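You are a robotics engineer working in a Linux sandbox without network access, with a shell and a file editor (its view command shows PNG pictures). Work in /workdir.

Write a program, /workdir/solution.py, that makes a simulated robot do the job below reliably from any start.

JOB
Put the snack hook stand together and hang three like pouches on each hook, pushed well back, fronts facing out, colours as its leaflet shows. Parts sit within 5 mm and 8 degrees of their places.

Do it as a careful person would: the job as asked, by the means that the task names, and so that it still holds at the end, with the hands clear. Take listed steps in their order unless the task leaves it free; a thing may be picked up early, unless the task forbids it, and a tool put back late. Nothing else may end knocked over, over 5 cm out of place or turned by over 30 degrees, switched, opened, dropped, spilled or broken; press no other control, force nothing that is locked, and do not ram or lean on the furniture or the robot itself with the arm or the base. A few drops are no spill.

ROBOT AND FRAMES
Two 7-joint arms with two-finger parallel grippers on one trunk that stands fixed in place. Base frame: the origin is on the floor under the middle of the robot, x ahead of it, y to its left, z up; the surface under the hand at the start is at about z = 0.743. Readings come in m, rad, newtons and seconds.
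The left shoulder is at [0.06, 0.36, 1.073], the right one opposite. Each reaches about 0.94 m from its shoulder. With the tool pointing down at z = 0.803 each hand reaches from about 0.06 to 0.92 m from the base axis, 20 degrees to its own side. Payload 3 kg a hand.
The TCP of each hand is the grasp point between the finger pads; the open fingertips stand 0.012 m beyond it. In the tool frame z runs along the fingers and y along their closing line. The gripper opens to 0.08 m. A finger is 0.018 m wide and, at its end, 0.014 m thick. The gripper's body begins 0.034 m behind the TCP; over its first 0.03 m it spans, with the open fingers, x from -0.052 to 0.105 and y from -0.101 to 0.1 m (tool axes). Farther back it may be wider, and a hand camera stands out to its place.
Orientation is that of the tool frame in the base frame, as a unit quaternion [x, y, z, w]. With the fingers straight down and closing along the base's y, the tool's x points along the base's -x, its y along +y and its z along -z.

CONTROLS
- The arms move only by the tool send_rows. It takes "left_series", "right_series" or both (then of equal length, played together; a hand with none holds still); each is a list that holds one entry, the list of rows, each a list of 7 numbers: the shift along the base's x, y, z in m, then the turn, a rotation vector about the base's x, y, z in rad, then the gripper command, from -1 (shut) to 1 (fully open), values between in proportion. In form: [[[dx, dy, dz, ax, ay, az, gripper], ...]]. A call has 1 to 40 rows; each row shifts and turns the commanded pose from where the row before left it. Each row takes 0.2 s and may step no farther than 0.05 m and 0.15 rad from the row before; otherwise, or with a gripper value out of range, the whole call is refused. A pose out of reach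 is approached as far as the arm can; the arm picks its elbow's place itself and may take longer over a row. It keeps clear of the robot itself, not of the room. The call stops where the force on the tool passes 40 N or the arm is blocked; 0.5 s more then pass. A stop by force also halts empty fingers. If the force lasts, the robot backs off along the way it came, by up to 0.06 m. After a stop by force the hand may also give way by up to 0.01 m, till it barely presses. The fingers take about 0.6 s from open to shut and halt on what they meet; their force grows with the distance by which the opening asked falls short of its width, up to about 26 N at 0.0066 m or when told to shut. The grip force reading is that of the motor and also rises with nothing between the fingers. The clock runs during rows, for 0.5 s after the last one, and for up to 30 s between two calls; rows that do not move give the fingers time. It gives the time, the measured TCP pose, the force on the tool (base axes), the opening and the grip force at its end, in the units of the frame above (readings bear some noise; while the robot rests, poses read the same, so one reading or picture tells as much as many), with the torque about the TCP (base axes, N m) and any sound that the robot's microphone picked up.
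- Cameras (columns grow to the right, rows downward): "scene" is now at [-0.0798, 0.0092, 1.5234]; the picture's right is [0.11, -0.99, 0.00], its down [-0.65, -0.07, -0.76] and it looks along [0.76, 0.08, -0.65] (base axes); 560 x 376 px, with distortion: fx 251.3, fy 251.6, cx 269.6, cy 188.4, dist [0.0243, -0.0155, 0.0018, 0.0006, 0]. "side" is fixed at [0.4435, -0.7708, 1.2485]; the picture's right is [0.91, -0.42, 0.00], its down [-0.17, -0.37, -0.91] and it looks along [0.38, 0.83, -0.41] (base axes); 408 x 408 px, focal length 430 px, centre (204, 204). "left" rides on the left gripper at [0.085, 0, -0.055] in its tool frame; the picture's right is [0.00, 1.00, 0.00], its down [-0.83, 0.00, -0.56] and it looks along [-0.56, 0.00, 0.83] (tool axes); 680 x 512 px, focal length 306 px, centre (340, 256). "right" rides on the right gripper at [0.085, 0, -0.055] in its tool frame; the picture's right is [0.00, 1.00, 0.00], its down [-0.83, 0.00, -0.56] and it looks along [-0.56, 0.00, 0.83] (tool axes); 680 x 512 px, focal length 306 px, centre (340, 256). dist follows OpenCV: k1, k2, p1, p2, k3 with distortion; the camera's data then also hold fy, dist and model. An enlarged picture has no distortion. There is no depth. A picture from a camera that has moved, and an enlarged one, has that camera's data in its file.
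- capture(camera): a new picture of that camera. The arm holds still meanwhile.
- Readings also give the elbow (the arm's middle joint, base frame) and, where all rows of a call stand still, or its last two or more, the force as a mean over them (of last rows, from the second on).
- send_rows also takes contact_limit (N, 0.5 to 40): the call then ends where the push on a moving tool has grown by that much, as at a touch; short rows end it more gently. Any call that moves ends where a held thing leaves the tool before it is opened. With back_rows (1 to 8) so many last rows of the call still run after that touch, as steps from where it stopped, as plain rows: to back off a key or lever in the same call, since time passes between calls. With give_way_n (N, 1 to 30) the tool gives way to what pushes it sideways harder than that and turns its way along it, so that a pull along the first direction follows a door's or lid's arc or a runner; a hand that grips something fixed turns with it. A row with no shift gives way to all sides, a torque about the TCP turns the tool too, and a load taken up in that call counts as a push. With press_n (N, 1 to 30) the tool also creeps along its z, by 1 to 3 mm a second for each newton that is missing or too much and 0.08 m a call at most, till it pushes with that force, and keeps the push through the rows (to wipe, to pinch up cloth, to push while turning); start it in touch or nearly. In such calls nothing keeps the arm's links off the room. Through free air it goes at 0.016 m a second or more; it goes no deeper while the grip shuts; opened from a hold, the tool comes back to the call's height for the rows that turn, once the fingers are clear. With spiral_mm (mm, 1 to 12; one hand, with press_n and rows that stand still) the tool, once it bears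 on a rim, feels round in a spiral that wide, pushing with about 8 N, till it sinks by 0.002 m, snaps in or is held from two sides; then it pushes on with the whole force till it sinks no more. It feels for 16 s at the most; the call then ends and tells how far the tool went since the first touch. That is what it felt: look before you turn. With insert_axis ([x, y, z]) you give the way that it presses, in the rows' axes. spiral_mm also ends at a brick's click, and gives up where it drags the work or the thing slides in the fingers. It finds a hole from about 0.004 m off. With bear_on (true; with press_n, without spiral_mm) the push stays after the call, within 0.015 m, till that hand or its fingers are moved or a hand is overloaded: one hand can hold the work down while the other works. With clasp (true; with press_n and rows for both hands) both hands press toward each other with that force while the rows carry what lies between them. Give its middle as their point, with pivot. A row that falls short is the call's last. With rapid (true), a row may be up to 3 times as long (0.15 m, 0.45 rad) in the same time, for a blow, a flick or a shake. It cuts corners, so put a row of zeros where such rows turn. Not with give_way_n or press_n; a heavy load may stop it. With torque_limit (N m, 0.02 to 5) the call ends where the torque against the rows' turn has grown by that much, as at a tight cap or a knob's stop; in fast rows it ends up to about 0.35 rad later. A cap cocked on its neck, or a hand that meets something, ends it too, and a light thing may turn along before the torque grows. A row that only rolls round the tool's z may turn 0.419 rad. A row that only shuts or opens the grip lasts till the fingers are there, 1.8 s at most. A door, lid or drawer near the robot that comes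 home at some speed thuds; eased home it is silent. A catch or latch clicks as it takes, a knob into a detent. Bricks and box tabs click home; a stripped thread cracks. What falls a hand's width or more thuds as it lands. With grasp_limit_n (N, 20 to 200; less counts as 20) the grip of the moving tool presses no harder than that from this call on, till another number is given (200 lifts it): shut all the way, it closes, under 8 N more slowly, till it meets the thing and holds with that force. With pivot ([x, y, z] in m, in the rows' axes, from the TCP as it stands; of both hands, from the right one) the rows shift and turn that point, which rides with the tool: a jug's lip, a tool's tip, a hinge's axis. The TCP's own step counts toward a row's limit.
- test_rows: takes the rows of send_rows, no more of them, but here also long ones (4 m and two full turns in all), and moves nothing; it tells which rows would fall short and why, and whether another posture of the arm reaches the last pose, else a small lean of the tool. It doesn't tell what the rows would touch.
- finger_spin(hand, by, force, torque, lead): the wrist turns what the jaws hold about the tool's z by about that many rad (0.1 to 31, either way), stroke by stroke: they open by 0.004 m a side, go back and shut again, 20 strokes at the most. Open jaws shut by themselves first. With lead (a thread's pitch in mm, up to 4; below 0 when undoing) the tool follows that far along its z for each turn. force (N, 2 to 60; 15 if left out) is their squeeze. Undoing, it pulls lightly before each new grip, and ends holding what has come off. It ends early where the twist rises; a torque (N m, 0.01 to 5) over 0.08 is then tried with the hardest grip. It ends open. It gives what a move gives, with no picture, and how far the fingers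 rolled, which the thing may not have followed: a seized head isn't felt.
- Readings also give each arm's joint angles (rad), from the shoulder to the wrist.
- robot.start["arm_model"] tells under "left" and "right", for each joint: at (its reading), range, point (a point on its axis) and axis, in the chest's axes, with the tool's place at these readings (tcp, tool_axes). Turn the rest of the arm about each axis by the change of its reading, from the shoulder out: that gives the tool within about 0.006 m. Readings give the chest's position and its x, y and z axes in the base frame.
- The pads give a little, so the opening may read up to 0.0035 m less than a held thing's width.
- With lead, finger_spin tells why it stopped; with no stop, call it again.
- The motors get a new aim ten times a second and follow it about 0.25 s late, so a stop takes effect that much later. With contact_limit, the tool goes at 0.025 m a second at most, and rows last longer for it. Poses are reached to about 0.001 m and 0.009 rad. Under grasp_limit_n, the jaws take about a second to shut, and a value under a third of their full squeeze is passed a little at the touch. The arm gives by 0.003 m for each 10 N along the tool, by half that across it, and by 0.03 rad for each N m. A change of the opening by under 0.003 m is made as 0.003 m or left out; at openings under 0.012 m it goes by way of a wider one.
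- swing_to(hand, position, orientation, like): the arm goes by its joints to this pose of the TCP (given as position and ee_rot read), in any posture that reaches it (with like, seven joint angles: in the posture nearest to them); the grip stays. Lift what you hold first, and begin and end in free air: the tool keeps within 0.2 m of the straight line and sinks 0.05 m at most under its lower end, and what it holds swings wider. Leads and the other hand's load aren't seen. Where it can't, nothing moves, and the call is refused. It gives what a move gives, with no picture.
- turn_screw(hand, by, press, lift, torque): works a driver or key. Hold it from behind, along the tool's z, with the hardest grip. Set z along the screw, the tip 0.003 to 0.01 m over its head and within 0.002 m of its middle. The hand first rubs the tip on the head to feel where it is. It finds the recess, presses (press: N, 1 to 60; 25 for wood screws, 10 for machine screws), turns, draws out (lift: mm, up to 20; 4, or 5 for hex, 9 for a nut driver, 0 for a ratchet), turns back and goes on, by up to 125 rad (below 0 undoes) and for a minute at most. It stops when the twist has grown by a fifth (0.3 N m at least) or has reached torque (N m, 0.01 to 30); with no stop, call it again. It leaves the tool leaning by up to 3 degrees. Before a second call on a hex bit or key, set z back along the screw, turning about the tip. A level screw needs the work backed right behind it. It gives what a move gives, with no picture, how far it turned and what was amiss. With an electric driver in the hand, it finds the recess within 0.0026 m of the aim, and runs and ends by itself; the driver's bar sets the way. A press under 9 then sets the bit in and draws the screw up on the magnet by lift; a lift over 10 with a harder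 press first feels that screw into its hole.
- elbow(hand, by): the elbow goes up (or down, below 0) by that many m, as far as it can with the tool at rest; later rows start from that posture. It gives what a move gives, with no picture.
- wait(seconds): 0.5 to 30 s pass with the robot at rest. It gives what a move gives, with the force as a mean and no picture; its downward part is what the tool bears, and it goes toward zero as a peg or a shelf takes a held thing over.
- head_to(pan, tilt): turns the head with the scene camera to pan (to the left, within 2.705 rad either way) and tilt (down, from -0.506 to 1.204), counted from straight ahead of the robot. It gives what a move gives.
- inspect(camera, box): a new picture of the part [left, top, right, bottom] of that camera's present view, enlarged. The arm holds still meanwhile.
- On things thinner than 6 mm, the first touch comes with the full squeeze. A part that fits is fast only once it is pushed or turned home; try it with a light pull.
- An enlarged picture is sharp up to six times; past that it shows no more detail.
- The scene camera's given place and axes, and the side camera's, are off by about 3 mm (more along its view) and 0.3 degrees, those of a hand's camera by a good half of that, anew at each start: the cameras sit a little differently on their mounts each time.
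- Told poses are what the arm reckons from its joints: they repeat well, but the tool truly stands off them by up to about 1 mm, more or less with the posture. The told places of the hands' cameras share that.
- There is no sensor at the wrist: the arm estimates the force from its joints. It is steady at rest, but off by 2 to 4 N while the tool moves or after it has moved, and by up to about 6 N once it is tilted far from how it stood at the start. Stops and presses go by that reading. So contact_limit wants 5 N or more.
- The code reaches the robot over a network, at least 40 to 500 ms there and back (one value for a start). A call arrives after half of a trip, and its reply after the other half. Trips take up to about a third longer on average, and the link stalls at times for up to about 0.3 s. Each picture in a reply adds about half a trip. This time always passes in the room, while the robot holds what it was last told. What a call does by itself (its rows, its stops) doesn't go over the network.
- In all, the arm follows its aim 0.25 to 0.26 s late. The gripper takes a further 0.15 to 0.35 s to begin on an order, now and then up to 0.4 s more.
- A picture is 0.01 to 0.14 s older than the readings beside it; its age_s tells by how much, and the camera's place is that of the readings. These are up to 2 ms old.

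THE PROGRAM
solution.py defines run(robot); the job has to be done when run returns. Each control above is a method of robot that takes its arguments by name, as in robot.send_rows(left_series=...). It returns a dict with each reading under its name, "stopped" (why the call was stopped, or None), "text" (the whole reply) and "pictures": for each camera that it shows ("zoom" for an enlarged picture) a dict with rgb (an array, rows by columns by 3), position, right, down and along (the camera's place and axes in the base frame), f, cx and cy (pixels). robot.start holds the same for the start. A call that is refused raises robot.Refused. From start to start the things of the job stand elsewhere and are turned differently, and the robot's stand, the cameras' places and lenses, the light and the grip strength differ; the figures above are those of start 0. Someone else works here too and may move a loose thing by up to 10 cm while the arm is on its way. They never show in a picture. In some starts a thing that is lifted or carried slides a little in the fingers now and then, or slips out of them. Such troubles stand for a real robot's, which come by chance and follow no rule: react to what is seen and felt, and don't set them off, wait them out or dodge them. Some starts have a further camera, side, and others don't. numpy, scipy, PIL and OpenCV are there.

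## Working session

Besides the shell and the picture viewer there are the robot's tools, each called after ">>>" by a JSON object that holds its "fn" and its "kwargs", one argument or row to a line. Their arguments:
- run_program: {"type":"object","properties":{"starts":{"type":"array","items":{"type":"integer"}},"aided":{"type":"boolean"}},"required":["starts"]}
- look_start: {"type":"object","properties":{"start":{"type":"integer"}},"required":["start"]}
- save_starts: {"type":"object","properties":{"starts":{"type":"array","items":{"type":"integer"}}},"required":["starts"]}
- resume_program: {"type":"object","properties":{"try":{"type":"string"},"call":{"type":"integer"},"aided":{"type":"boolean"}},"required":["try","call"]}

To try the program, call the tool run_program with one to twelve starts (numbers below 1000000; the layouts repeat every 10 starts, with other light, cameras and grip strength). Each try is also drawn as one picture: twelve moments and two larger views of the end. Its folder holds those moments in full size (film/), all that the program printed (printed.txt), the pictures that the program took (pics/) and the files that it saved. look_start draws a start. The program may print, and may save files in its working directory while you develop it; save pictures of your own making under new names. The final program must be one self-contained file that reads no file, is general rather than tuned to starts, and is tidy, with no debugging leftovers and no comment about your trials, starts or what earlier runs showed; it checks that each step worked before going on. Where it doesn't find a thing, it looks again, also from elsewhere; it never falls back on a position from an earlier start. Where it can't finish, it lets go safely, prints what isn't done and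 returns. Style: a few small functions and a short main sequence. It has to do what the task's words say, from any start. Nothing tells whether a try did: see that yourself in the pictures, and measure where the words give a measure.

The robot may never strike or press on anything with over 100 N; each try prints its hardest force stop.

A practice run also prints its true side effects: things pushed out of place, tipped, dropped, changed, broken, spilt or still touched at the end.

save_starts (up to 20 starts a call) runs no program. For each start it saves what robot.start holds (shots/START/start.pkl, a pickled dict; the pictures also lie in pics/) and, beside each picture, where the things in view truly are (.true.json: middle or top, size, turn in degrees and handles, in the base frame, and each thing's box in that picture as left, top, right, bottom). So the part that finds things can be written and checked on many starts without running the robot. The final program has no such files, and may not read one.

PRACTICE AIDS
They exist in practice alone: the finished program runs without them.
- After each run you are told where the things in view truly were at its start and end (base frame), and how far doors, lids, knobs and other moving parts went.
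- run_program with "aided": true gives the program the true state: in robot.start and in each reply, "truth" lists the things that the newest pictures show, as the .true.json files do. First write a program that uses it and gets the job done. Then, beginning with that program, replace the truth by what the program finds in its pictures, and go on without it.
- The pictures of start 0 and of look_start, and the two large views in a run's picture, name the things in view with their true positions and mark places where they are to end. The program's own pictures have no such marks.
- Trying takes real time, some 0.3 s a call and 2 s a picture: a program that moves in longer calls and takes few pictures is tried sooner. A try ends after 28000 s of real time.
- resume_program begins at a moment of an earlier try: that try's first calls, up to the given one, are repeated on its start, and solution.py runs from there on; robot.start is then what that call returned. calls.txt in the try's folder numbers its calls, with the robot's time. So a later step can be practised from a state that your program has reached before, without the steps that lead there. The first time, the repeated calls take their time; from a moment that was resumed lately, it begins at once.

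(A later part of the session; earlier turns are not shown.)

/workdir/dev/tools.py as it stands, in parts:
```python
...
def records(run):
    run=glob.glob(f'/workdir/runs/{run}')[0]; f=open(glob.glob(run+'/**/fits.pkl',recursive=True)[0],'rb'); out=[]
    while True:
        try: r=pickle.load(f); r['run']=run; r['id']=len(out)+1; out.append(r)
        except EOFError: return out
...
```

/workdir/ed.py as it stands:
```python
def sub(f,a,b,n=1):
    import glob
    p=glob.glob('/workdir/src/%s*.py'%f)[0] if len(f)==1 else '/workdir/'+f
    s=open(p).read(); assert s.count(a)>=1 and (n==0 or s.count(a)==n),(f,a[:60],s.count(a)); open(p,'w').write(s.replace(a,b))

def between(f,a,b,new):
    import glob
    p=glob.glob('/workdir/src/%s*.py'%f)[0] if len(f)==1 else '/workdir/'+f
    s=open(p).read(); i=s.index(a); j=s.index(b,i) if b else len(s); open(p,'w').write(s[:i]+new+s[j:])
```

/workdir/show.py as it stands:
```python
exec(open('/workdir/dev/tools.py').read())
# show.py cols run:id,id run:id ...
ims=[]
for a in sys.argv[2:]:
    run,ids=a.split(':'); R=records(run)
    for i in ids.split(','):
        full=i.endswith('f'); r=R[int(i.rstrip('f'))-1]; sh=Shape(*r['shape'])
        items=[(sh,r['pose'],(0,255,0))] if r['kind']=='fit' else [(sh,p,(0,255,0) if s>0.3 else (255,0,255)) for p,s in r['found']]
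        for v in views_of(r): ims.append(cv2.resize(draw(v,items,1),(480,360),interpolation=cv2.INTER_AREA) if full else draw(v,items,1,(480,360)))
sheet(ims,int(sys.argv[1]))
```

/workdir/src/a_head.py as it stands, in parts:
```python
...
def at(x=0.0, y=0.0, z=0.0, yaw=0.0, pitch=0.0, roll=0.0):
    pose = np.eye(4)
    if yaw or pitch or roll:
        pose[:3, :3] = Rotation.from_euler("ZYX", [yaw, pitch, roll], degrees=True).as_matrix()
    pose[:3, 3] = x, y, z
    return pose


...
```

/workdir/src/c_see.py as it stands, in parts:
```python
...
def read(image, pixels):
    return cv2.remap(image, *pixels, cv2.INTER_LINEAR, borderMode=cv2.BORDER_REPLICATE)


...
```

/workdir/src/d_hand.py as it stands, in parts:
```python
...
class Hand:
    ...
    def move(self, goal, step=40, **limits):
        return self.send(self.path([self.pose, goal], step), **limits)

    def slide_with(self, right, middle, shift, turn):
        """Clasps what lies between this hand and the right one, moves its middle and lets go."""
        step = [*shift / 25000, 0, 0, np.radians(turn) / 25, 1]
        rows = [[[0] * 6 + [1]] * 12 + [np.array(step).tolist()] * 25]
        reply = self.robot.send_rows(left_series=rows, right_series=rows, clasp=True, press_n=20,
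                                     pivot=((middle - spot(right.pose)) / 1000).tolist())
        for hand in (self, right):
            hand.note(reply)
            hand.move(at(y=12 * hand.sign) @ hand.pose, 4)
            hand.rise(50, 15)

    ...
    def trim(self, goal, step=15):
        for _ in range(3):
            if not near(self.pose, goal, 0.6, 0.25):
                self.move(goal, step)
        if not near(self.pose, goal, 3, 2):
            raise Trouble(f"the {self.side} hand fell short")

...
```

```bash
cd /workdir && ./seg.sh 037_start90 44 53 220; echo ------; ./seg.sh 037_start95 44 52 220; cat dev/tools.py; cat dev/hook.py; cat build.py rep.sh rep2.sh seg.sh
```

```text
 #44 51s R slide_base/feel/trim n3 p[633.2 -44.1 773.6] F[-0.5 0.1 1.3] w80.0 
 #45 52s R slide_base/feel/trim n1 p[633.2 -42.6 776.2] F[-0.7 -0.5 -0.1] w80.0 
 #46 53s R slide_base/feel/trim n1 p[633.4 -43.2 774.7] F[-1. 0.5 0.7] w80.0 
 #47 59s R draw_base_near/slide_base/feel n30 p[633.5 -43.9 743.4] F[-0.5 0.5 0. ] w80.0 STOP touch 
 #48 60s R draw_base_near/slide_base/rise n1 p[633.5 -44.1 745.5] F[-0.4 0.3 -0.5] w80.0 
 #49 68s L attempt/draw_base_near/slide_base n37 p[625.8 239.9 743.8] F[-1.3 27.2 -0.8] w79.7 
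 #50 70s L draw_base_near/slide_base/slide_with n4 p[625.9 241.1 743.4] F[3.8 8.4 -1.9] w80.0 
 #51 70s L slide_base/slide_with/rise n4 p[625.6 241.2 743.3] F[1.4 0.6 0. ] w80.0 STOP !!stopped in row 1 (left hand): the force on the tool passed its limit at 40 N 
Trouble with drawing the base within reach: stopped in row 1 (left hand): the force on the tool passed its limit at 40 N 
Regroup #51
 #52 72s L survey/overlook/travel n7 p[625.4 241.6 1016.8] F[0.8 -0.8 -0.4] w80.0 
 #53 75s L survey/overlook/travel n12 p[574.3 330.5 1090.2] F[1.1 -0.5 0. ] w80.0 
------
 #44 62s L draw_base_near/slide_base/rise n1 p[628.7 279.3 761.1] F[1.4 0.3 -0.4] w79.6 
 #45 63s R slide_base/feel/trim n3 p[662.5 -52. 789.8] F[-0.9 0. 0.1] w80.0 
 #46 69s R draw_base_near/slide_base/feel n30 p[663.2 -52.3 757.6] F[-3. -1.2 1.3] w80.0 STOP touch 
 #47 70s R draw_base_near/slide_base/rise n1 p[663.2 -52.3 759.9] F[-1.5 -2. 2.1] w80.0 
 #48 78s L attempt/draw_base_near/slide_base n37 p[636.6 240.6 761.1] F[-3.8 27.6 4.7] w79.1 
 #49 80s L draw_base_near/slide_base/slide_with n4 p[637. 242.2 760.8] F[0.2 8.8 2.8] w79.4 
 #50 81s L slide_base/slide_with/rise n4 p[637.4 242.3 762.3] F[-0.5 0.4 2.4] w79.6 STOP !!stopped in row 2 (left hand): the force on the tool passed its limit at 40 N 
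Trouble with drawing the base within reach: stopped in row 2 (left hand): the force on the tool passed its limit at 40 N 
Regroup #50
 #51 83s L survey/overlook/travel n6 p[636. 243. 1030.3] F[1.1 0.6 0.2] w79.6 
 #52 86s L survey/overlook/travel n12 p[574. 329.4 1103.8] F[1.3 -1.2 0.5] w79.6 
import os; os.environ["OMP_NUM_THREADS"]=os.environ["OPENBLAS_NUM_THREADS"]="1"
import sys,json,pickle,glob,time,cv2; cv2.setNumThreads(1)
exec(''.join(open(f).read() for f in sorted(glob.glob('/workdir/src/*.py'))))
np.set_printoptions(precision=2,suppress=True,linewidth=170)
def loadpic(f):
    p=json.load(open(f+'.json')); p['rgb']=cv2.imread(f+'.png')[:,:,::-1].copy(); return p
def toolpose(d,h):
    T=np.eye(4); T[:3,:3]=Rotation.from_quat(d[h+'_ee_rot']).as_matrix(); T[:3,3]=1000*np.array(d[h+'_position']); return T
def six(T): return np.r_[spot(T),Rotation.from_matrix(T[:3,:3]).as_euler('ZYX',degrees=True)]
def draw(view,items,scale=1,crop=None):
    im=np.clip(view.rgb*160,0,255).astype(np.uint8)[:,:,::-1].copy()
    im=cv2.resize(im,None,fx=scale,fy=scale,interpolation=cv2.INTER_CUBIC); U=[]
    for shape,pose,col in items:
        p=shape.outline(0.01,1500,carry(inv(pose),view.eye))[0]; P=carry(pose,p); P=P[view.shows(P)]
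        u=view.pixels(P)*scale; U.append(u)
        for x,y in u.astype(int): im[y,x]=col
    if crop:
        U=np.vstack(U)
        if len(U):
            c=(U.min(0)+U.max(0))/2; r=max((U.max(0)-U.min(0))/crop)*1.15/2*np.array(crop)
            a=np.maximum(c-r,0).astype(int); b=(c+r).astype(int); im=im[a[1]:b[1]+1,a[0]:b[0]+1]
        k=min(crop[0]/im.shape[1],crop[1]/im.shape[0]); im=cv2.resize(im,None,fx=k,fy=k,interpolation=cv2.INTER_AREA)
        o=np.zeros((crop[1],crop[0],3),np.uint8); o[:im.shape[0],:im.shape[1]]=im[:crop[1],:crop[0]]; im=o
    return im
def sheet(ims,cols,out='/workdir/v/a.png'):
    ims=list(ims); ims+=[ims[0]*0]*(-len(ims)%cols)
    cv2.imwrite(out,np.vstack([np.hstack(ims[i:i+cols]) for i in range(0,len(ims),cols)]))
def records(run):
    run=glob.glob(f'/workdir/runs/{run}')[0]; f=open(glob.glob(run+'/**/fits.pkl',recursive=True)[0],'rb'); out=[]
    while True:
        try: r=pickle.load(f); r['run']=run; r['id']=len(out)+1; out.append(r)
        except EOFError: return out
_IDX={};_NS={}
_key=lambda m:(*np.round(m['position'],4),round(m['f'],1),round(m['cx'],1),m.get('age_s'))
def mkview(run,v):
    if run not in _IDX:
        _IDX[run]={}; _NS[run]={}
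        for g in sorted(glob.glob(run+'/pics/*.json'),key=lambda g:int(g.split('/')[-1].split('_')[0])):
            if 'true' not in g: _IDX[run].setdefault(_key(json.load(open(g))),[]).append(g[:-5]+'.png')
        for r in records(run.split('/')[-1]):
            for w in r['views']: _NS[run].setdefault(_key(w['meta']),set()).add(w['n'])
    k=_key(v['meta']); f=_IDX[run][k][sorted(_NS[run][k]).index(v['n'])]
    p=dict(v['meta']); p['rgb']=cv2.imread(f)[:,:,::-1].copy()
    w=View(p,v['shift'],v['white'],[Thing(Shape(*s),q) for s,q in v['screens']]); w.truth=v['truth']; return w
def views_of(r): return [mkview(r['run'],v) for v in r['views']]
def shape_of(r):
    n=r['shape'][0]
    for s in [x for x in globals().values() if isinstance(x,Shape)]+list((POUCHES if r['shape'][2][0][5]>30 else HEADERS).values()):
        if s.name==n: return s
    return Shape(*r['shape'])

def states(run):
    f=open(glob.glob(f'/workdir/runs/{run}/states.pkl')[0],'rb'); out=[]
    while True:
        try: out.append(pickle.load(f))
        except EOFError: return out
class FakeRobot:
    start={s+k:v for s in('left','right') for k,v in(('_position',[.52,.5 if s=='left' else -.5,1.1]),('_ee_rot',[0,1,0,0]),('_grip_width',.08),('_joint angles',[0]*7))}
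    Refused=KeyError
    def test_rows(s,**k): return {'text':''}
SHAPES=[BASE, CARTON, HOLDER, REST, BAR, UPRIGHT, HOOK, *POUCHES.values(), BANNER]
def job_of(st):
    j=Job(FakeRobot()); j.table,j.colours,j.base.pose=st['table'],st['colours'],st['base']; j.top=Thing(TOP,st.get('top',at(530,70,j.table)))
    for i,d in st['things']:
        t=j.base if i==0 else Thing(SHAPES[i],at()); vars(t).update(d); j.things.append(t)
    for h,d in zip(j.hands,st['hands']): vars(h).update(d); h.load=None if d['load'] is None else j.things[d['load']]
    return j
def names(pat): return sorted(p.split('/')[-1] for p in glob.glob('/workdir/runs/'+pat))


# ================= development wrapper (not part of the final program)
import pickle, traceback, sys, time, base64, zlib
np.set_printoptions(precision=1, suppress=True, linewidth=200)
CFG = dict(drop={}, salt=0, resume=None, until=None, cap=2600)
class _Cap(Exception): pass
_S = dict(n=0, t=0, pic=0, job=None, plan={})
def _six(T): return np.r_[spot(T), Rotation.from_matrix(T[:3, :3]).as_euler('ZYX', degrees=True)]
_ROWS = {'upright': 30, 'bar': 26, 'hook': 24, 'pouch': 30}
class _Robot:
    def __init__(s, r): s.r = r; s.start = r.start; s.Refused = r.Refused
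    def raw(s, name, kw):
        if _S['t'] - _S.setdefault('t0', s.start.get('t', 0)) > CFG['cap']: raise _Cap()
        r = getattr(s.r, name)(**kw); _S['n'] += 1; _S['t'] = r.get('t', _S['t']); return r
    def inject(s, h, kw):
        hand = getattr(_S['job'], h); rows = kw[h + '_series'][0]
        if not hand.load or not np.abs(np.array(rows)[:, :3]).sum(): return
        kind = hand.load.shape.name.split()[-1]; key = id(hand.load), _S.get('step')
        if key not in _S['plan']: _S['plan'][key] = int(_S['rng'].integers(4, _ROWS[kind])) if _S['rng'].random() < CFG['drop'].get(kind, 0) else 10 ** 6
        k = _S['plan'][key]; _S['plan'][key] -= len(rows)
        if k >= len(rows): return
        _S['plan'][key] = 10 ** 6; g = min(hand.last_grip.width + 12, 80) / 40 - 1
        new = rows[:k] + [[*r[:6], g] for r in rows[k:k + 6]]
        s.raw('send_rows', {**kw, h + '_series': [new[:40]]})
        s.raw('send_rows', {h + '_series': [[[0] * 6 + [g]] * 4]})
        r = s.raw('wait', dict(seconds=0.5)); r['stopped'] = 'INJECTED: the held thing left the tool'; return r
    def __getattr__(s, name):
        def call(**kw):
            h = 'left' if 'left_series' in kw else 'right'
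            r = (name == 'send_rows' and s.inject(h, kw)) or s.raw(name, kw)
            for p in (r.get('pictures') or {}).values():
                p['truth'] = r.get('truth') or []; p['n'] = _S['n']
            if name == 'test_rows' and 'short' in r['text']: print('  #%d test %s' % (_S['n'], r['text'][:260]))
            if name == 'send_rows':
                rows = kw[h + '_series'][0]
                who = [f.name for f in traceback.extract_stack()[:-2] if f.name not in ('main', 'run', '<module>', '_run', 'move', 'follow')][-3:]
                print('  #%d %.0fs %s %s n%d p%s F%s w%.1f J%s' % (_S['n'], _S['t'], h[0].upper(), '/'.join(who), len(rows), 1000 * np.array(r[h + '_position']), np.array(r[h + '_force']), 1000 * r[h + '_grip_width'], np.array(r[h + '_joint angles'])),
                      ('STOP ' + ('touch' if 'changed by as much' in r['stopped'] else '!!' + r['stopped'])) if r['stopped'] else '', '!!REACH ' + r['text'].split('as far as the arm can:')[1].split('\n')[0][:150] if 'out of reach' in r['text'] else '')
            if name == 'swing_to': print('  #%d untwist' % _S['n'], kw['hand'])
            return r
        return call
_vi = View.__init__
def _vinit(self, picture, shift=0.0, white=1.0, screens=()):
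    _vi(self, picture, shift, white, screens)
    self.truth, self.n, self.white = picture.get('truth', []), picture.get('n', 0), white
    self.meta = {k: v for k, v in picture.items() if k not in ('rgb', 'truth')}; self.shift = shift
View.__init__ = _vinit
_NAMES = {'base': 'base', 'upright': 'upright', 'cross': 'cross', 'hook': 'display', 'green': 'pea snack', 'red': 'haw', 'yellow': 'peanut', "hook's": 'display'}
_MID = {'base': (0, 0, 19), 'upright': (0, 0, 100), 'cross': (0, 0, 16), 'display': (-50, 0, 8)}
def _key(shape): return _NAMES.get(shape.name.split()[0]) if shape.name != 'hook rest' else None
def _truths(shape, views):
    out = {}; key = _key(shape)
    for v in views:
        for t in v.truth:
            if key and key in t['name']:
                c = 1000 * np.array(t['centre']); y = t['yaw'] + 90
                if key == 'upright': y = (y + 45) % 90 - 45
                if key == 'cross': y = (y + 90) % 180 - 90
                T = at(*c, y, pitch=-t['tilt'] * (key == 'display' and t['tilt'] < 15)) @ at(*-np.array(_MID.get(key, (0, 0, -43))))
                out[tuple(np.round(c / 8))] = (T, t['tilt'], c)
    return list(out.values())
def _err(shape, pose, views):
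    T = _truths(shape, views)
    if not T: return ''
    m = carry(pose, _MID.get(_key(shape), (0, 0, -43))); t, tilt, c = min(T, key=lambda t: norm(t[2] - m))
    if tilt > 15 or tilt_of(pose) > 15: return 'errc%s tilt %d/%d yaw %d/%d' % (m - c, tilt_of(pose), tilt, yaw_of(pose), yaw_of(t)) + ' !!OFF' * bool(norm(m - c) > 5 or (abs(tilt - tilt_of(pose)) > 10 and shape is not UPRIGHT))
    mid = at(z=100) if shape.name == 'upright' else at(-100) if 'tip' in shape.name else np.eye(4)
    e = _six(inv(t @ mid) @ pose @ mid)
    if shape.name in ('upright', 'cross bar'): e[3] = (e[3] + 45) % 90 - 45
    return 'err%s tilt %d' % (e, tilt) + ' !!OFF' * bool(norm(e[:3]) > 4.5 or abs(e[3:]).max() > 5)
def _dump(kind, shape, views, **kw):
    _S['pic'] += 1
    pk = lambda s: (s.name, s.tint, s.boxes, s.hole)
    pickle.dump(dict(kind=kind, shape=pk(shape), who=[f.name for f in traceback.extract_stack()[:-2] if f.name != 'refit'][-3:], truths=_truths(shape, views), table=_S['job'].table,
                     views=[dict(meta=v.meta, shift=v.eye - 1000 * np.array(v.meta['position']), white=v.white, n=v.n, truth=v.truth, screens=[(pk(s.shape), s.pose) for s in v.screens]) for v in views], **kw), _S['log'])
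    _S['log'].flush()
_fit, _ranked = fit, ranked
def fit(shape, guess, views, doubt, wary=False):
    pose, score = _fit(shape, guess, views, doubt, wary)
    if _S.get('in'): return pose, score
    _dump('fit', shape, views, guess=guess, doubt=doubt, pose=pose, score=score)
    print('FIT %d %s %s %.2f' % (_S['pic'], [f.name for f in traceback.extract_stack()[:-1] if f.name not in ('refit', 'look')][-1], shape.name, score), 'at', _six(pose), 'd', _six(inv(guess) @ pose), _err(shape, pose, views))
    return pose, score
def ranked(shape, guesses, views, doubt):
    _S['in'] = 1; t0 = time.time(); guesses = list(guesses)
    try: found = _ranked(shape, guesses, views, doubt)
    finally: _S['in'] = 0
    _dump('ranked', shape, views, guesses=guesses, doubt=doubt, found=found)
    print('RANK %d' % _S['pic'], traceback.extract_stack()[-2].name, shape.name, '%.0fs' % (time.time() - t0), ' '.join('%.2f' % s for _, s in found[:5]), *(('at', _six(found[0][0]), _err(shape, found[0][0], views)) if found else ()))
    return found
_plan = Bench.plan_shift
def _plan_shift(self, thing):
    t0 = time.time(); _save('plan', thing); hand, pose, grip, place = r = _plan(self, thing)
    print('Plan #%d %.0fs %s %s w%.0f from %s tilt %d tool %d -> %s yaw %d tilt %d tool %d' % (_S['n'], time.time() - t0, thing.shape.name, hand.side, grip.width, thing.middle().round() - (0, 0, round(self.table)), tilt_of(pose), 180 - tilt_of(pose @ grip.pose), carry(place, thing.shape.pivot)[:2].round(), yaw_of(place), tilt_of(place), 180 - tilt_of(place @ grip.pose)))
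    return r
Bench.plan_shift = _plan_shift
_SHAPES = [BASE, CARTON, HOLDER, REST, BAR, UPRIGHT, HOOK, *POUCHES.values(), BANNER]
def _save(tag, thing=None):
    j = _S['job']; ix = lambda t: j.things.index(t) if t else None
    st = dict(n=_S['n'], tag=tag, thing=ix(thing), step=_S.get('step'), table=j.table, top=j.top and j.top.pose, colours=j.colours, base=j.base.pose,
              things=[(_SHAPES.index(t.shape), {k: v for k, v in vars(t).items() if k != 'shape'}) for t in j.things],
              hands=[dict(opening=h.opening, offset=h.offset, white=h.white, grasp=h.grasp, last_grip=h.last_grip and tuple(h.last_grip), lens_pose=h.lens_pose, lens=h.lens and h.lens.meta, load=ix(h.load), pose=h.pose, width=h.width) for h in j.hands])
    pickle.dump(st, _S['states']); _S['states'].flush()
def _load(j, st):
    j.table, j.colours, j.base.pose = st['table'], st['colours'], st['base']; j.top = Thing(TOP, st.get('top', at(530, 70, j.table)))
    for i, d in st['things']:
        t = j.base if i == 0 else Thing(_SHAPES[i], at()); vars(t).update(d); j.things.append(t)
    for h, d in zip(j.hands, st['hands']):
        vars(h).update(d); h.load = None if d['load'] is None else j.things[d['load']]
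        h.last_grip = d['last_grip'] and Grip(*d['last_grip'])
        h.lens = d['lens'] and View({**d['lens'], 'rgb': np.zeros((512, 680, 3))})
    _S['n'] = st['n']
_regroup = Job.regroup
def _rg(self): _save('regroup'); print('Regroup #%d' % _S['n']); _regroup(self)
Job.regroup = _rg
def _step(job, name, step):
    st = CFG['resume']
    if st:
        if st['step'] != name: return True
        CFG['resume'] = None
        if st['tag'] == 'regroup': job.regroup()
    _S['step'] = name; _save('step'); print('== %s #%d %.0fs' % (name, _S['n'], _S['t']))
    if job.attempt(name, step): return True
    print('Failed', name); _S['fails'] = _S.get('fails', 0) + 1
    if _S['fails'] >= CFG.get('fails', 1): raise _Cap()
    job.attempt('let go', job.let_go)
def _run(robot, job):
    done = True
    for name, step in job.building_steps():
        if not done and not ('hook' in name and job.stock(BAR)[0].mounted): break
        done = _step(job, name, step) and done
        if CFG['until'] == name: done = False; break
    for k in range(2 if done else 0):
        for p in job.left_over():
            _step(job, 'pouch %d %s %d' % (job.things.index(p) - 2, p.shape.tint, k), partial(job.hang_pouch, p))
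            if CFG['until'] == job.things.index(p) - 2: return
    done = done and not job.left_over() and _step(job, 'last look', job.last_look)
    job.attempt('clear', job.clear_hands)
    print('Done.' if done else 'Not done:', len(job.left_over()))
def run(robot):
    _S['log'] = open('fits.pkl', 'wb'); _S['states'] = open('states.pkl', 'wb')
    _S['rng'] = np.random.default_rng([CFG['salt'], zlib.crc32(robot.start['pictures']['scene']['rgb'].tobytes()) if 'scene' in (robot.start.get('pictures') or {}) else 0])
    if 'mix' in CFG['drop']: CFG['drop'] = [dict(pouch=.7), dict(hook=1, pouch=.5), dict(upright=1, bar=1, hook=1, pouch=.3)][int(_S['rng'].integers(3))]; print(CFG['drop'])
    robot = _Robot(robot); job = _S['job'] = Job(robot)
    if CFG['resume']: _load(job, CFG['resume'])
    try: _run(robot, job)
    except _Cap: print('Not done: time cap')
    except Exception: print('!!CRASH', traceback.format_exc())
    for i in range(42): print(' ' * 80)
# build.py final | dev [drop=pouch:1,hook:.5] [salt=n] [until=name|count] [resume=run:call] [extra=file]
import sys,glob,pickle,base64,ast
src=''.join(open(f).read() for f in sorted(glob.glob('/workdir/src/*.py')))
if sys.argv[1]!='final':
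    src+=open('/workdir/dev/hook.py').read(); o=dict(a.split('=') for a in sys.argv[2:])
    if 'drop' in o: src+="CFG['drop'] = %r\n"%{k:float(v) for k,v in (x.split(':') for x in o['drop'].split(','))}
    for k in ('salt','cap','fails'):
        if k in o: src+="CFG[%r] = %s\n"%(k,o[k])
    if 'until' in o: src+="CFG['until'] = %r\n"%(int(o['until']) if o['until'].isdigit() else o['until'])
    if 'resume' in o:
        run,n=o['resume'].split(':'); f=open(glob.glob(f'/workdir/runs/{run}/states.pkl')[0],'rb')
        while (st:=pickle.load(f))['n']!=int(n): pass
        print('resume',st['step'],st['tag']); src+="CFG['resume'] = pickle.loads(base64.b64decode(%r))\n"%base64.b64encode(pickle.dumps(st))
    if 'extra' in o: src+=open(o['extra']).read()
ast.parse(src); open('/workdir/solution.py','w').write(src); print(src.count('\n'),'lines')
#!/bin/bash
for r in runs/$1; do echo "== $r $(grep -c REACH $r/printed.txt) reach $(grep -c stand_aside $r/printed.txt) aside $(grep -c untwist $r/printed.txt) untwist"; grep -E '!!|^Trouble|^Not|^Done|^Plan|^Failed|^Traceback|Error' $r/printed.txt | grep -vE "REACH|survey base|RANK.* search |register base|find_parts|thread hook|last_look" | sed -E '/^(FIT|RANK)/s/ at \[[^]]*\]( d \[[^]]*\])?//; s/  */ /g; s/\[ /[/g; s/\(the readings are.*//; s/; the commanded pose.*//; s/ F\[.*INJECTED.*/ INJ/' | grep -v "slipped out" | cut -c1-${2:-150}; done
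#!/bin/bash
grep -E '!!|^Trouble|^Not|^Done|^Plan|^Failed|^Traceback|Error|^==|RANK.*examine' runs/$1/printed.txt | grep -vE "REACH|survey base|RANK.* search |^FIT|^RANK.*track_down|^RANK.*sightings" | sed -E 's/  */ /g; s/\[ /[/g; s/\(the readings are.*//; s/; the commanded pose.*//; s/ F\[.*INJECTED.*/ INJ/; s/ F\[.*STOP !!stopped in row [0-9]* \([a-z]* hand\)//; s/(examine [a-z ]*) [0-9]*s ([0-9.]*) [-0-9. ]* at/\1 \2/; s/([0-9])\.[0-9]?([] ])/\1\2/g; s/Trouble with [^:]*:/T:/' | grep -v "slipped out" | uniq | cut -c1-${2:-140}
#!/bin/bash
# seg.sh run from to : log lines between calls
awk -v a=$2 -v b=$3 '/^  #/{n=substr($1,2)+0} n>=a && n<=b' runs/$1/printed.txt | sed -E 's/ J\[[^]]*\]//; s/  */ /g; s/\[ /[/g; s/\(the readings are.*//' | grep -v '^ *$' | cut -c1-${4:-170}
```

```bash
cd /workdir && for r in runs/037_* runs/034_*; do echo $r; grep -E "slide_with|draw_base_near/slide_base n37" $r/printed.txt | sed -E 's/ J\[[^]]*\]//; s/  */ /g; s/\[ /[/g' | cut -c1-150 | head -5; done; sed -n 49,53p runs/037_start90/calls.txt | cut -c1-600; python show.py 2 '037_start94:87'
```

```text
runs/037_start90
 #49 68s L attempt/draw_base_near/slide_base n37 p[625.8 239.9 743.8] F[-1.3 27.2 -0.8] w79.7 
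 #50 70s L draw_base_near/slide_base/slide_with n4 p[625.9 241.1 743.4] F[3.8 8.4 -1.9] w80.0 
 #51 70s L slide_base/slide_with/rise n4 p[625.6 241.2 743.3] F[1.4 0.6 0. ] w80.0 STOP !!stopped in row 1 (left hand): the force on the tool passed i
runs/037_start91
 #51 79s L attempt/draw_base_near/slide_base n37 p[630.2 215.3 752.2] F[6.6 16.2 1.7] w80.0 
 #52 80s L draw_base_near/slide_base/slide_with n4 p[628.2 219.8 752.2] F[4.1 4.1 1.7] w80.0 
 #53 82s L slide_base/slide_with/rise n4 p[626.7 217.9 801.5] F[1.8 1.7 0.5] w80.0 
 #54 84s R draw_base_near/slide_base/slide_with n4 p[618.3 -107.8 752.2] F[-0.6 1. -0.2] w80.0 
 #55 85s R slide_base/slide_with/rise n4 p[618.2 -108.5 802.3] F[0.3 0.7 -0.4] w80.0 
runs/037_start92
runs/037_start93
runs/037_start94
runs/037_start95
 #48 78s L attempt/draw_base_near/slide_base n37 p[636.6 240.6 761.1] F[-3.8 27.6 4.7] w79.1 
 #49 80s L draw_base_near/slide_base/slide_with n4 p[637. 242.2 760.8] F[0.2 8.8 2.8] w79.4 
 #50 81s L slide_base/slide_with/rise n4 p[637.4 242.3 762.3] F[-0.5 0.4 2.4] w79.6 STOP !!stopped in row 2 (left hand): the force on the tool passed 
runs/037_start96
 #49 86s L attempt/draw_base_near/slide_base n37 p[715.7 203.5 762.4] F[-0.4 17.2 -1.2] w79.7 
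 #50 87s L draw_base_near/slide_base/slide_with n4 p[713.5 207.7 762.3] F[-0.3 3.9 -0.9] w79.7 
 #51 89s L slide_base/slide_with/rise n4 p[713.7 206.3 813.4] F[0.8 -0.2 -0.9] w79.7 
 #52 90s R draw_base_near/slide_base/slide_with n3 p[708.7 -114.2 762.7] F[0. 0. 1.2] w79.9 
 #53 92s R slide_base/slide_with/rise n4 p[708.3 -114.1 813.1] F[1.1 1. 1.3] w79.9 
runs/037_start97
runs/037_start98
 #113 177s L attempt/draw_base_near/slide_base n37 p[658.6 165.6 749.2] F[0. 10. 0.1] w80.0 
 #114 179s L draw_base_near/slide_base/slide_with n4 p[657.5 172.1 749.3] F[-0.1 1.3 -1.7] w80.0 
 #115 180s L slide_base/slide_with/rise n4 p[657.8 172.3 799.7] F[-0.4 0. -1.1] w80.0 
 #116 182s R draw_base_near/slide_base/slide_with n4 p[603.4 -161.2 749.1] F[1.8 -1.7 0.4] w80.0 
 #117 183s R slide_base/slide_with/rise n4 p[603.1 -161.4 799.4] F[0.6 -1.3 -0.7] w80.0 
runs/037_start99
 #51 73s L attempt/draw_base_near/slide_base n37 p[630.4 196.4 753.8] F[1.4 15.4 1.5] w80.1 
 #52 75s L draw_base_near/slide_base/slide_with n4 p[628.2 201.6 754.1] F[-0.4 4.3 0.7] w79.9 
 #53 76s L slide_base/slide_with/rise n4 p[627.6 200. 804.4] F[1.4 0.4 -0.7] w80.1 
 #54 78s R draw_base_near/slide_base/slide_with n4 p[684.6 -126.4 754.8] F[0.3 0.5 -1.5] w80.1 
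 #55 79s R slide_base/slide_with/rise n4 p[684.2 -127.1 804.5] F[0.3 -0.1 -2.6] w80.1 
runs/034_start80
runs/034_start81
 #63 98s L attempt/draw_base_near/slide_base n37 p[630.2 214.4 763.4] F[7.1 15.9 -0.4] w80.0 
 #64 99s L draw_base_near/slide_base/slide_with n4 p[627.3 219.3 763.3] F[2.5 3. -0.1] w79.8 
 #65 101s L slide_base/slide_with/rise n4 p[625.8 217.6 812.4] F[-0.3 -0.8 -1.4] w79.7 
 #66 102s R draw_base_near/slide_base/slide_with n4 p[619.4 -107. 762. ] F[-1.1 0. -0.2] w80.0 
 #67 104s R slide_base/slide_with/rise n4 p[619.6 -107.2 812.3] F[0. -1. -1.5] w80.0 
runs/034_start82
runs/034_start83
runs/034_start84
runs/034_start85
 #51 68s L attempt/draw_base_near/slide_base n37 p[721.6 241.6 748.1] F[0.9 28.3 1.9] w79.9 
 #52 70s L draw_base_near/slide_base/slide_with n4 p[721.7 241.8 748. ] F[0.3 8.7 1.1] w79.9 
 #53 71s L slide_base/slide_with/rise n4 p[720.6 237.1 799. ] F[-0.2 -0.6 -1.1] w79.9 
 #54 73s R draw_base_near/slide_base/slide_with n4 p[636.8 -83.7 747.5] F[-0.2 2.3 -3.1] w79.9 
 #55 74s R slide_base/slide_with/rise n4 p[636.3 -83.8 797.3] F[0.5 0.8 -1.4] w79.9 
runs/034_start86
 #47 66s L attempt/draw_base_near/slide_base n37 p[711.8 204. 753.9] F[-0.9 15.9 -0.9] w80.0 
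 #48 67s L draw_base_near/slide_base/slide_with n4 p[709.6 209. 754.2] F[-2.3 3. -0.5] w79.9 
 #49 69s L slide_base/slide_with/rise n4 p[709.3 206.6 804.8] F[-2.4 1.8 -0.4] w80.0 
 #50 70s R draw_base_near/slide_base/slide_with n4 p[706.5 -113.8 755.1] F[0.6 0.5 0.9] w80.0 
 #51 72s R slide_base/slide_with/rise n4 p[706.4 -113.5 805.1] F[1. 2.1 0.2] w80.0 
runs/034_start87
runs/034_start88
 #100 146s L attempt/draw_base_near/slide_base n37 p[669.6 166.9 759.8] F[2.7 9.2 2.1] w80.0 
 #101 148s L draw_base_near/slide_base/slide_with n4 p[668.2 172.6 760.1] F[1.5 -3.4 2.3] w80.0 
 #102 149s L slide_base/slide_with/rise n4 p[667.6 173.2 810.2] F[1.7 -0.4 -0.3] w80.0 
 #103 151s R draw_base_near/slide_base/slide_with n4 p[620.3 -157.4 760. ] F[1. -1.5 0.5] w80.0 
 #104 152s R slide_base/slide_with/rise n4 p[619.6 -157. 810.9] F[-0.5 -0.3 0.1] w80.0 
runs/034_start89
 #48 77s L attempt/draw_base_near/slide_base n37 p[633.6 194.8 756.5] F[1. 16.3 -0.1] w79.8 
 #49 79s L draw_base_near/slide_base/slide_with n4 p[632.1 200.5 756.7] F[1.8 5.2 -2.2] w80.0 
 #50 80s L slide_base/slide_with/rise n4 p[631.7 197. 807.4] F[1. 0.2 -1.1] w80.0 
 #51 82s R draw_base_near/slide_base/slide_with n4 p[689.2 -124.5 757.5] F[0.9 1.8 -0.1] w80.0 
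 #52 83s R slide_base/slide_with/rise n4 p[688.6 -124.8 807.1] F[0.2 2. -0.7] w80.0 
49 68.1 s send_rows
50 69.5 s send_rows
51 70.3 s send_rows
52 72.3 s send_rows
53 75.3 s send_rows
```

View /workdir/v/a.png

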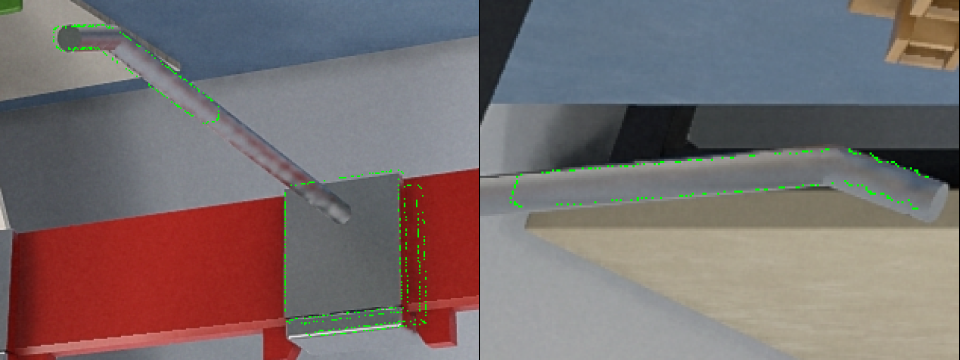

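```bash
cd /workdir && python - <<'E'
from ed import *
sub('d','hand.move(at(y=12 * hand.sign) @ hand.pose, 4)','hand.trim(at(y=9 * hand.sign) @ hand.pose, 4)')
E
./rep2.sh 037_start93 170 | tail -32; ls runs/037_start93 runs/037_start93/film
```

```text
== finding the base #0 0s
== reading the leaflet #20 20s
== finding the parts #22 23s
== drawing the base within reach #30 26s
== the right upright #83 103s
== bringing the cross bar within reach #106 134s
Plan #117 10s cross bar left w35 from [947 402 13] tilt 0 tool 44 -> [580 75] yaw 0 tilt 0 tool 44
 #130 187s L shift/put_down/travel n34 p[722 202 891 ]: the held thing left the tool
Plan #154 10s cross bar left w23 from [727 207 11] tilt 72 tool 36 -> [678 123] yaw 7 tilt 0 tool 36
== the left upright #178 296s
 #189 322s L fetch/pick/rise n5 p[654 584 995 ]: the held thing left the tool
== the cross bar #236 411s
== the right hook #261 441s
== the middle hook #288 472s
== the left hook #315 506s
 #329 528s L mount/fetch/travel n10 p[713 208 994]: the held thing left the tool
Plan #352 11s hook left w11 from [641 208 9] tilt 4 tool 4 -> [700 375] yaw 89 tilt 0 tool 0
T: the grasp missed the hook
Plan #386 12s hook left w11 from [640 208 10] tilt 4 tool 4 -> [700 375] yaw 89 tilt 0 tool 0
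T: the cross bar is not where it was
Failed the left hook
Not done: 10
runs/037_start93:
calls.txt
film
film.png
fits.pkl
pics
printed.txt
solution.py
states.pkl

runs/037_start93/film:
00_0s.png
01_26s.png
02_67s.png
03_90s.png
04_117s.png
05_177s.png
06_234s.png
07_327s.png
08_413s.png
09_513s.png
10_726s.png
11_781s.png
```

```bash
cd /workdir && ./seg.sh 037_start93 350 430 190 | grep -vE "look_round|overlook"
```

```text
 #350 581s L _plan_shift/plan_shift/stand_aside n6 p[520.1 519.9 1100.6] F[-2.2 -0.2 0.9] w79.9 
 #351 583s R _plan_shift/plan_shift/stand_aside n7 p[519.3 -520.8 1101.1] F[0. 0.4 -1.2] w79.9 
Plan #352 11s hook left w11 from [641. 208. 9.] tilt 4 tool 4 -> [700. 375.] yaw 89 tilt 0 tool 0
 #353 585s L make_ready/shift/grip n3 p[520.2 519.6 1100.5] F[-1.2 0.7 0.6] w33.2 
 #354 588s L make_ready/shift/travel n11 p[645.7 215.1 1025.7] F[-2.1 1.1 1.7] w33.2 
 #355 590s L make_ready/shift/travel n5 p[646.2 214.8 812.1] F[-2.1 1. 1.9] w33.2 
 #356 591s L make_ready/shift/travel n1 p[683.6 214.6 810.2] F[-3.2 -0.2 -1.3] w33.2 
 #357 591s L make_ready/shift/trim n1 p[686.2 214.4 811.6] F[-5.2 1.1 -4.7] w33.2 
 #358 592s L make_ready/shift/trim n1 p[685.7 213.6 812.3] F[-5.4 -0.3 -4.5] w33.2 
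 #359 593s L make_ready/shift/trim n1 p[685.5 214.9 812.6] F[-4.9 -0.7 -4.1] w33.2 
 #360 595s L fetch/make_ready/shift n18 p[686.5 215.1 806.5] F[-5.9 -0.7 -0.1] w33.2 STOP touch 
 #361 595s L make_ready/shift/rise n1 p[685.7 215.7 807.3] F[-6.4 -0.3 -1.3] w33.2 
 #362 597s L shift/take/grip n3 p[685.8 215.2 807.5] F[-6.1 0.3 -2.1] w0.0 
Trouble with the left hook: the grasp missed the hook
Regroup #362
 #363 600s L free_fingers/release/grip n3 p[685.6 215. 806.7] F[-2.2 0.1 -0.7] w21.0 
 #364 601s L free_fingers/release/rise n5 p[686.7 215.2 842.2] F[-1.6 -3.7 -0.5] w21.0 
RANK 95 search base 0s 0.78 0.46 0.44 0.35 0.27 at [722.7 128.5 740.8 7.5 0. 0. ] err[-1.3 -0.3 0.8 0.5 0. 0. ] tilt 0
FIT 96 survey base 0.78 at [722.7 128.6 740.8 7.5 0. 0. ] d [-0. 0.1 0. -0. 0. 0. ] err[-1.3 -0.3 0.8 0.5 0. 0. ] tilt 0
RANK 97 sightings hook 2s 0.99 0.99 0.46 0.40 0.33 at [691.1 213.6 753.2 7.8 -3.5 -1.5] err[1.8 -1.7 -1.4 -0.2 1.5 -1.5] tilt 5
RANK 98 sightings hook 7s 0.99 0.98 0.75 0.74 0.70 at [691. 213.7 753.3 7.7 -3.4 -1.2] err[1.6 -1.6 -1.2 -0.3 1.6 -1.3] tilt 5
RANK 99 sightings hook 2s 0.95 0.28 0.17 0.14 0.14 at [689. 214.9 754.6 8.5 -4.5 0. ] err[-0. -0.1 0.2 0.5 0.5 0.1] tilt 5
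RANK 100 sightings hook 3s 0.94 0.58 0.49 0.39 0.37 at [689. 215. 754.6 8.5 -4.5 -0.1] err[-0. -0. 0.2 0.5 0.5 -0.1] tilt 5
RANK 101 sightings hook 3s 0.95 0.61 0.49 0.38 0.37 at [689. 214.9 754.6 8.5 -4.5 -0.1] err[0. -0.1 0.2 0.5 0.5 -0.1] tilt 5
 #383 649s L _plan_shift/plan_shift/stand_aside n1 p[472.6 325.7 1025.2] F[-1.3 1.7 -0.8] w79.7 
 #384 651s L _plan_shift/plan_shift/stand_aside n6 p[519.7 520.6 1101.3] F[-1.2 0.5 0.3] w79.7 
 #385 653s R _plan_shift/plan_shift/stand_aside n7 p[519.2 -520.5 1101.3] F[3. -0.5 -0.4] w79.9 
Plan #386 12s hook left w11 from [640. 208. 10.] tilt 4 tool 4 -> [700. 375.] yaw 89 tilt 0 tool 0
 #387 655s L make_ready/shift/grip n3 p[519.6 520.5 1101.1] F[-1. 0.7 0.2] w33.7 
 #388 658s L make_ready/shift/travel n11 p[645.7 214.2 1025.7] F[-0.8 1.4 -0.8] w33.7 
 #389 660s L make_ready/shift/travel n5 p[644.6 214.3 812.4] F[-0.5 -0.9 1.9] w33.7 
 #390 660s L make_ready/shift/travel n1 p[684.6 214.1 813. ] F[-0.7 0.5 0.5] w33.7 
 #391 661s L make_ready/shift/trim n1 p[684.8 214. 811.9] F[-0.8 -0.3 1. ] w33.7 
 #392 662s L make_ready/shift/trim n1 p[684.7 215.7 813.1] F[-0.2 -0.8 0.7] w33.7 
 #393 663s L make_ready/shift/trim n1 p[684.8 214.2 811.9] F[-0.8 -0.6 0.8] w33.7 
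 #394 667s L fetch/make_ready/shift n18 p[689.2 214.2 777.8] F[-1.8 -0.6 3.8] w33.7 
 #395 669s L fetch/make_ready/shift n9 p[686.8 214.5 769. ] F[-1.9 -0.5 5.3] w33.9 
 #396 671s L shift/take/grip n3 p[687.1 214.8 769.2] F[-0.8 -0.1 5.2] w11.8 
 #397 672s L make_ready/shift/rise n5 p[687.3 215.1 803.1] F[-1.8 -2.7 -1.3] w11.8 
 #398 673s L shift/put_down/travel n2 p[647.1 215.7 802.8] F[-0.4 -0.3 -0.2] w11.8 
 #399 675s L shift/put_down/travel n5 p[646.5 214. 951.6] F[-0.4 -1.2 0.9] w11.8 
 #400 678s L shift/put_down/travel n11 p[700.8 424.9 950.5] F[0.2 -0.8 -1. ] w11.8 
 #401 680s L shift/put_down/travel n6 p[699.6 422.6 795.8] F[0. -0.5 -0.6] w11.8 
 #402 680s L put_down/feel/trim n1 p[699.4 424.7 796.7] F[-1.6 0.6 -0.6] w11.8 
 #403 681s L put_down/feel/trim n1 p[700.8 423.1 796.4] F[-1.5 0.9 -1. ] w11.8 
 #404 682s L put_down/feel/trim n1 p[699.4 423.3 796.1] F[-1.2 0.5 -0.9] w11.8 
 #405 689s L shift/put_down/feel n34 p[699.1 423.8 760.7] F[-1.4 0.7 2.9] w11.8 STOP touch 
 #406 690s L shift/put_down/rise n1 p[699.2 424. 761.9] F[-1.1 0.7 2. ] w11.8 
 #407 691s L put_down/release/grip n3 p[699.2 423.9 762. ] F[-1. 0.7 2.3] w27.9 
 #408 693s L put_down/release/rise n5 p[698.9 423.9 796.5] F[-1.6 -1. 0. ] w27.9 
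RANK 102 sightings hook 2s 1.09 1.09 0.46 0.32 0.31 at [699.3 422.9 746.8 90.2 -3.1 -0.7] err[-0.4 -0.3 0.2 0.2 -0.1 -0.7] tilt 3
RANK 103 sightings hook 3s 1.10 0.53 0.47 0.47 0.46 at [699.2 422.9 746.8 90.2 -3. -1. ] err[-0.4 -0.2 0.2 0.2 0. -1. ] tilt 3
RANK 104 sightings hook 3s 1.09 0.57 0.47 0.47 0.47 at [699.3 422.9 746.8 90.2 -3. -0.9] err[-0.5 -0.3 0.1 0.2 0. -0.9] tilt 3
 #417 718s R mount/fetch/travel n14 p[593.8 84.2 1076.2] F[3.4 -2.3 -2.3] w79.9 
 #418 720s L fetch/pick/grip n3 p[530.3 493.4 1016. ] F[-1.4 0.7 0.6] w29.5 
 #419 721s L fetch/pick/travel n1 p[530.4 493.4 1025.4] F[-2. -1.4 0.1] w29.5 
 #420 723s L fetch/pick/travel n7 p[699.6 387.9 1026.2] F[-2.5 -0.5 2.2] w29.5 
 #421 724s L fetch/pick/travel n4 p[699.3 387.8 850.5] F[-3.1 -1.4 1.9] w29.5 
FIT 105 pick hook 0.86 at [698.7 422.7 746.3 90.5 -3. -0.9] d [-0.2 0.5 -0.4 0.3 0. 0. ] err[-0.6 0.3 -0.3 0.5 0. -0.9] tilt 3
 #423 726s L fetch/pick/trim n5 p[698.2 422.4 799. ] F[-2.8 1.7 -0.4] w29.5 
 #424 727s L fetch/pick/trim n1 p[699.3 422.5 799. ] F[-3.4 1.8 -0.7] w29.5 
 #425 728s L fetch/pick/trim n1 p[697.9 423.6 799.1] F[-2.6 1.5 -0.8] w29.5 
 #426 729s L fetch/pick/trim n4 p[698.9 422.1 769.6] F[-1.6 1.7 2.1] w29.5 
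 #427 730s L fetch/pick/trim n1 p[698.9 422.4 769.6] F[-1.6 1.9 1.9] w29.5 
 #428 730s L fetch/pick/trim n1 p[699.2 423.5 769.7] F[-1.1 0.1 2.3] w29.5 
 #429 732s L pick/take/grip n3 p[699.1 423.6 768.6] F[-1.5 0.1 2.3] w11.5 
 #430 734s L fetch/pick/rise n5 p[698.8 423.5 823.5] F[-3.4 0.4 0.1] w11.5 
```

View /workdir/runs/037_start93/film/11_781s.png

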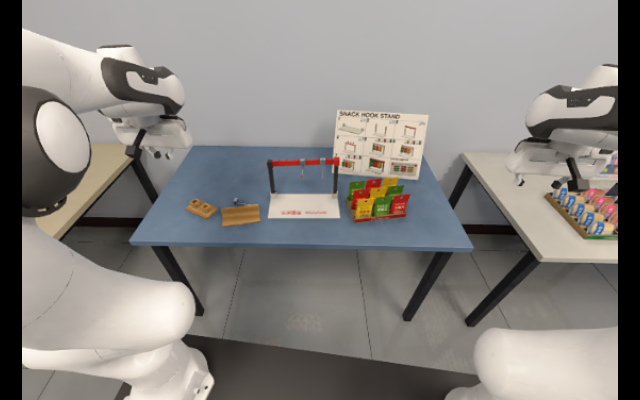

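```bash
cd /workdir && ./seg.sh 037_start93 430 530 190 | head -30; ./seg.sh 037_start93 300 316 190 | grep FIT; cat > t40.py <<'E'
exec(open('/workdir/dev/tools.py').read())
last={}
for r in records(sys.argv[1]):
    for v in r['views']:
        for t in v['truth']:
            if any(k in t['name'] for k in sys.argv[2:]):
                c=(1000*np.array(t['centre'])).round(); k=t['name'],round(c[1]/100)
                s=(tuple(c),t['yaw'],t['tilt'])
                if k not in last or norm(np.array(last[k][0])-c)>1.5: print(v['n'],t['name'],c,t['yaw'],t['tilt']); last[k]=s
E
python t40.py 037_start93 cross upright base | tail -22
```

```text
 #430 734s L fetch/pick/rise n5 p[698.8 423.5 823.5] F[-3.4 0.4 0.1] w11.5 
 #431 735s L mount/fetch/travel n5 p[698.1 423.3 951.7] F[-2. -1. 0.3] w11.5 
 #432 739s L mount/fetch/travel n14 p[713.2 207.3 991.9] F[0.6 2.2 1.2] w11.3 
 #433 740s L mount_hook/mount/seat n3 p[761.8 215. 992.7] F[-1.5 -0.4 1.7] w11.3 
FIT 106 register cross bar 0.09 at [770.9 133.8 925.1 7.1 0. 0. ] d [-1.6 -1.1 0.3 -0.3 0. 0. ] err[-11.7 -6.2 11.1 2.1 0. 0. ] tilt 4 !!OFF
FIT 107 register cross bar 0.16 at [764.1 133.2 921.2 7.7 0. 0. ] d [-8.4 -0.8 -3.6 0.2 0. 0. ] err[-18.6 -6.2 7.2 2.7 0. 0. ] tilt 4 !!OFF
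Trouble with the left hook: the cross bar is not where it was
Regroup #435
 #436 744s L survey/overlook/travel n13 p[573.9 329.2 1099.7] F[1.3 -0.2 0.8] w11.3 
 #437 747s R survey/overlook/travel n9 p[574.3 -227.7 1099.1] F[0.6 -1.1 -0.3] w79.9 
RANK 108 search base 0s 0.80 0.79 0.47 0.38 0.31 at [722.8 128.7 740.8 7.5 0. 0. ] err[-1.3 -0.1 0.8 0.5 0. 0. ] tilt 0
FIT 109 survey base 0.79 at [722.7 128.9 740.8 7.4 0. 0. ] d [-0.1 0.2 0. -0. 0. 0. ] err[-1.3 0.1 0.8 0.4 0. 0. ] tilt 0
 #440 751s L mount/fetch/travel n13 p[714.3 208.8 993.5] F[-3.9 -1.1 1.7] w11.3 
 #441 754s R mount/fetch/travel n9 p[593. 83.7 1077.2] F[3.4 -2.6 -0.7] w79.9 
 #442 755s L mount_hook/mount/seat n3 p[760.9 214.5 992.5] F[-1.6 -1.9 2.2] w11.3 
FIT 110 register cross bar 0.22 at [780.8 135.5 924.8 7.1 0. 0. ] d [8.5 -0.9 0. -0.3 0. 0. ] err[-1.7 -5.3 10.8 2.1 0. 0. ] tilt 4 !!OFF
FIT 111 register cross bar 0.17 at [765.4 132.9 920.7 7.6 0. 0. ] d [-7.2 -1.5 -4.1 0.2 0. 0. ] err[-17.3 -6.6 6.7 2.6 0. 0. ] tilt 4 !!OFF
Trouble with the left hook: the cross bar is not where it was
Failed the left hook
 #445 757s L let_go/put_down/travel n1 p[760.9 214.8 1010.2] F[-0.8 -1.2 1.2] w11.3 
 #446 760s L let_go/put_down/travel n14 p[699.8 424.1 1010.8] F[-2.1 -1.8 1.4] w11.3 
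 #447 762s L let_go/put_down/travel n7 p[699.4 425. 803.3] F[-1. 0.4 2.1] w11.3 
 #448 763s L put_down/feel/trim n1 p[700.2 424.2 803.8] F[-1.9 -0.3 1.3] w11.3 
 #449 764s L put_down/feel/trim n1 p[700.5 425.3 803.8] F[-2.1 -0.2 1.2] w11.3 
 #450 764s L put_down/feel/trim n1 p[699.1 424.2 803.4] F[-2.3 -0.2 1.9] w11.3 
 #451 770s L let_go/put_down/feel n34 p[699.5 424.5 774.9] F[0.2 2. 2.8] w11.3 STOP touch 
 #452 771s L let_go/put_down/rise n1 p[699.3 424.3 775.7] F[-0.3 1.9 2.3] w11.3 
 #453 772s L put_down/release/grip n3 p[699.3 424.3 775.8] F[-0.3 1.8 2.7] w27.3 
 #454 774s L put_down/release/rise n5 p[698.7 424.5 810.8] F[-1.5 0.9 -1.2] w27.3 
 #455 776s L attempt/clear_hands/stand_aside n5 p[699.2 424.2 1026.1] F[-0.5 0.3 1. ] w27.3 
FIT 81 register cross bar 0.81 at [772.5 136.3 924.2 7.2 0. 0. ] d [0.2 1. -0.6 -0.1 0. 0. ] err[-0.3 1.4 0.2 -0.8 0. 0. ] tilt 0
FIT 82 register cross bar 0.75 at [771.7 133. 923.8 7.7 0. 0. ] d [-1. -2.1 -1. 0.3 0. 0. ] err[-1.6 -1.8 -0.2 -0.3 0. 0. ] tilt 0
FIT 83 seat hook 0.84 at [772.2 137.4 971.3 7.7 0.4 0.3] d [0. 1.8 1.1 0. 0.4 0.4] err[-0.2 1.4 0.3 0.7 0.4 0.3] tilt 0
FIT 84 register cross bar 0.65 at [772.7 137.5 925.5 7.5 0. 0. ] d [0.6 2.2 0.7 0.2 0. 0. ] err[0.1 2.5 1.5 -0.5 0. 0. ] tilt 0
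FIT 85 register cross bar 0.75 at [771.5 133.2 923.8 7.7 0. 0. ] d [-1.2 -2. -1. 0.3 0. 0. ] err[-1.7 -1.6 -0.2 -0.3 0. 0. ] tilt 0
FIT 86 seat hook 0.80 at [772.8 135.2 933. 7.8 -1.7 -0.1] d [0.4 -0.1 0.2 0.5 -1.7 -0.1] err[-0.8 0.3 1.3 -0.2 0.3 -0.1] tilt 2
3 hook stand base [815. 141. 759.] -82.0 0
3 square upright [657. 585. 852.] -111.0 0
3 square upright [636. 530. 852.] -111.0 0
3 cross bar [947. 402. 756.] -101.0 0
40 hook stand base [796. 139. 759.] -82.0 0
50 hook stand base [785. 138. 759.] -82.0 0
60 hook stand base [771. 136. 759.] -82.0 0
70 hook stand base [753. 134. 759.] -81.0 0
78 hook stand base [724. 129. 759.] -83.0 0
97 square upright [794.   2. 904.] -82.0 1
105 square upright [791.   2. 848.] -82.0 0
136 cross bar [727. 209. 752.] 11.0 90
174 cross bar [680. 124. 764.] 98.0 0
227 square upright [754. 269. 904.] -83.0 0
235 square upright [756. 270. 848.] -83.0 0
252 cross bar [772. 136. 977.] 97.0 0
260 cross bar [774. 135. 940.] 98.0 0
368 square upright [753. 270. 848.] -83.0 2
368 square upright [792.   4. 848.] -85.0 1
368 cross bar [782. 140. 931.] 95.0 4
```

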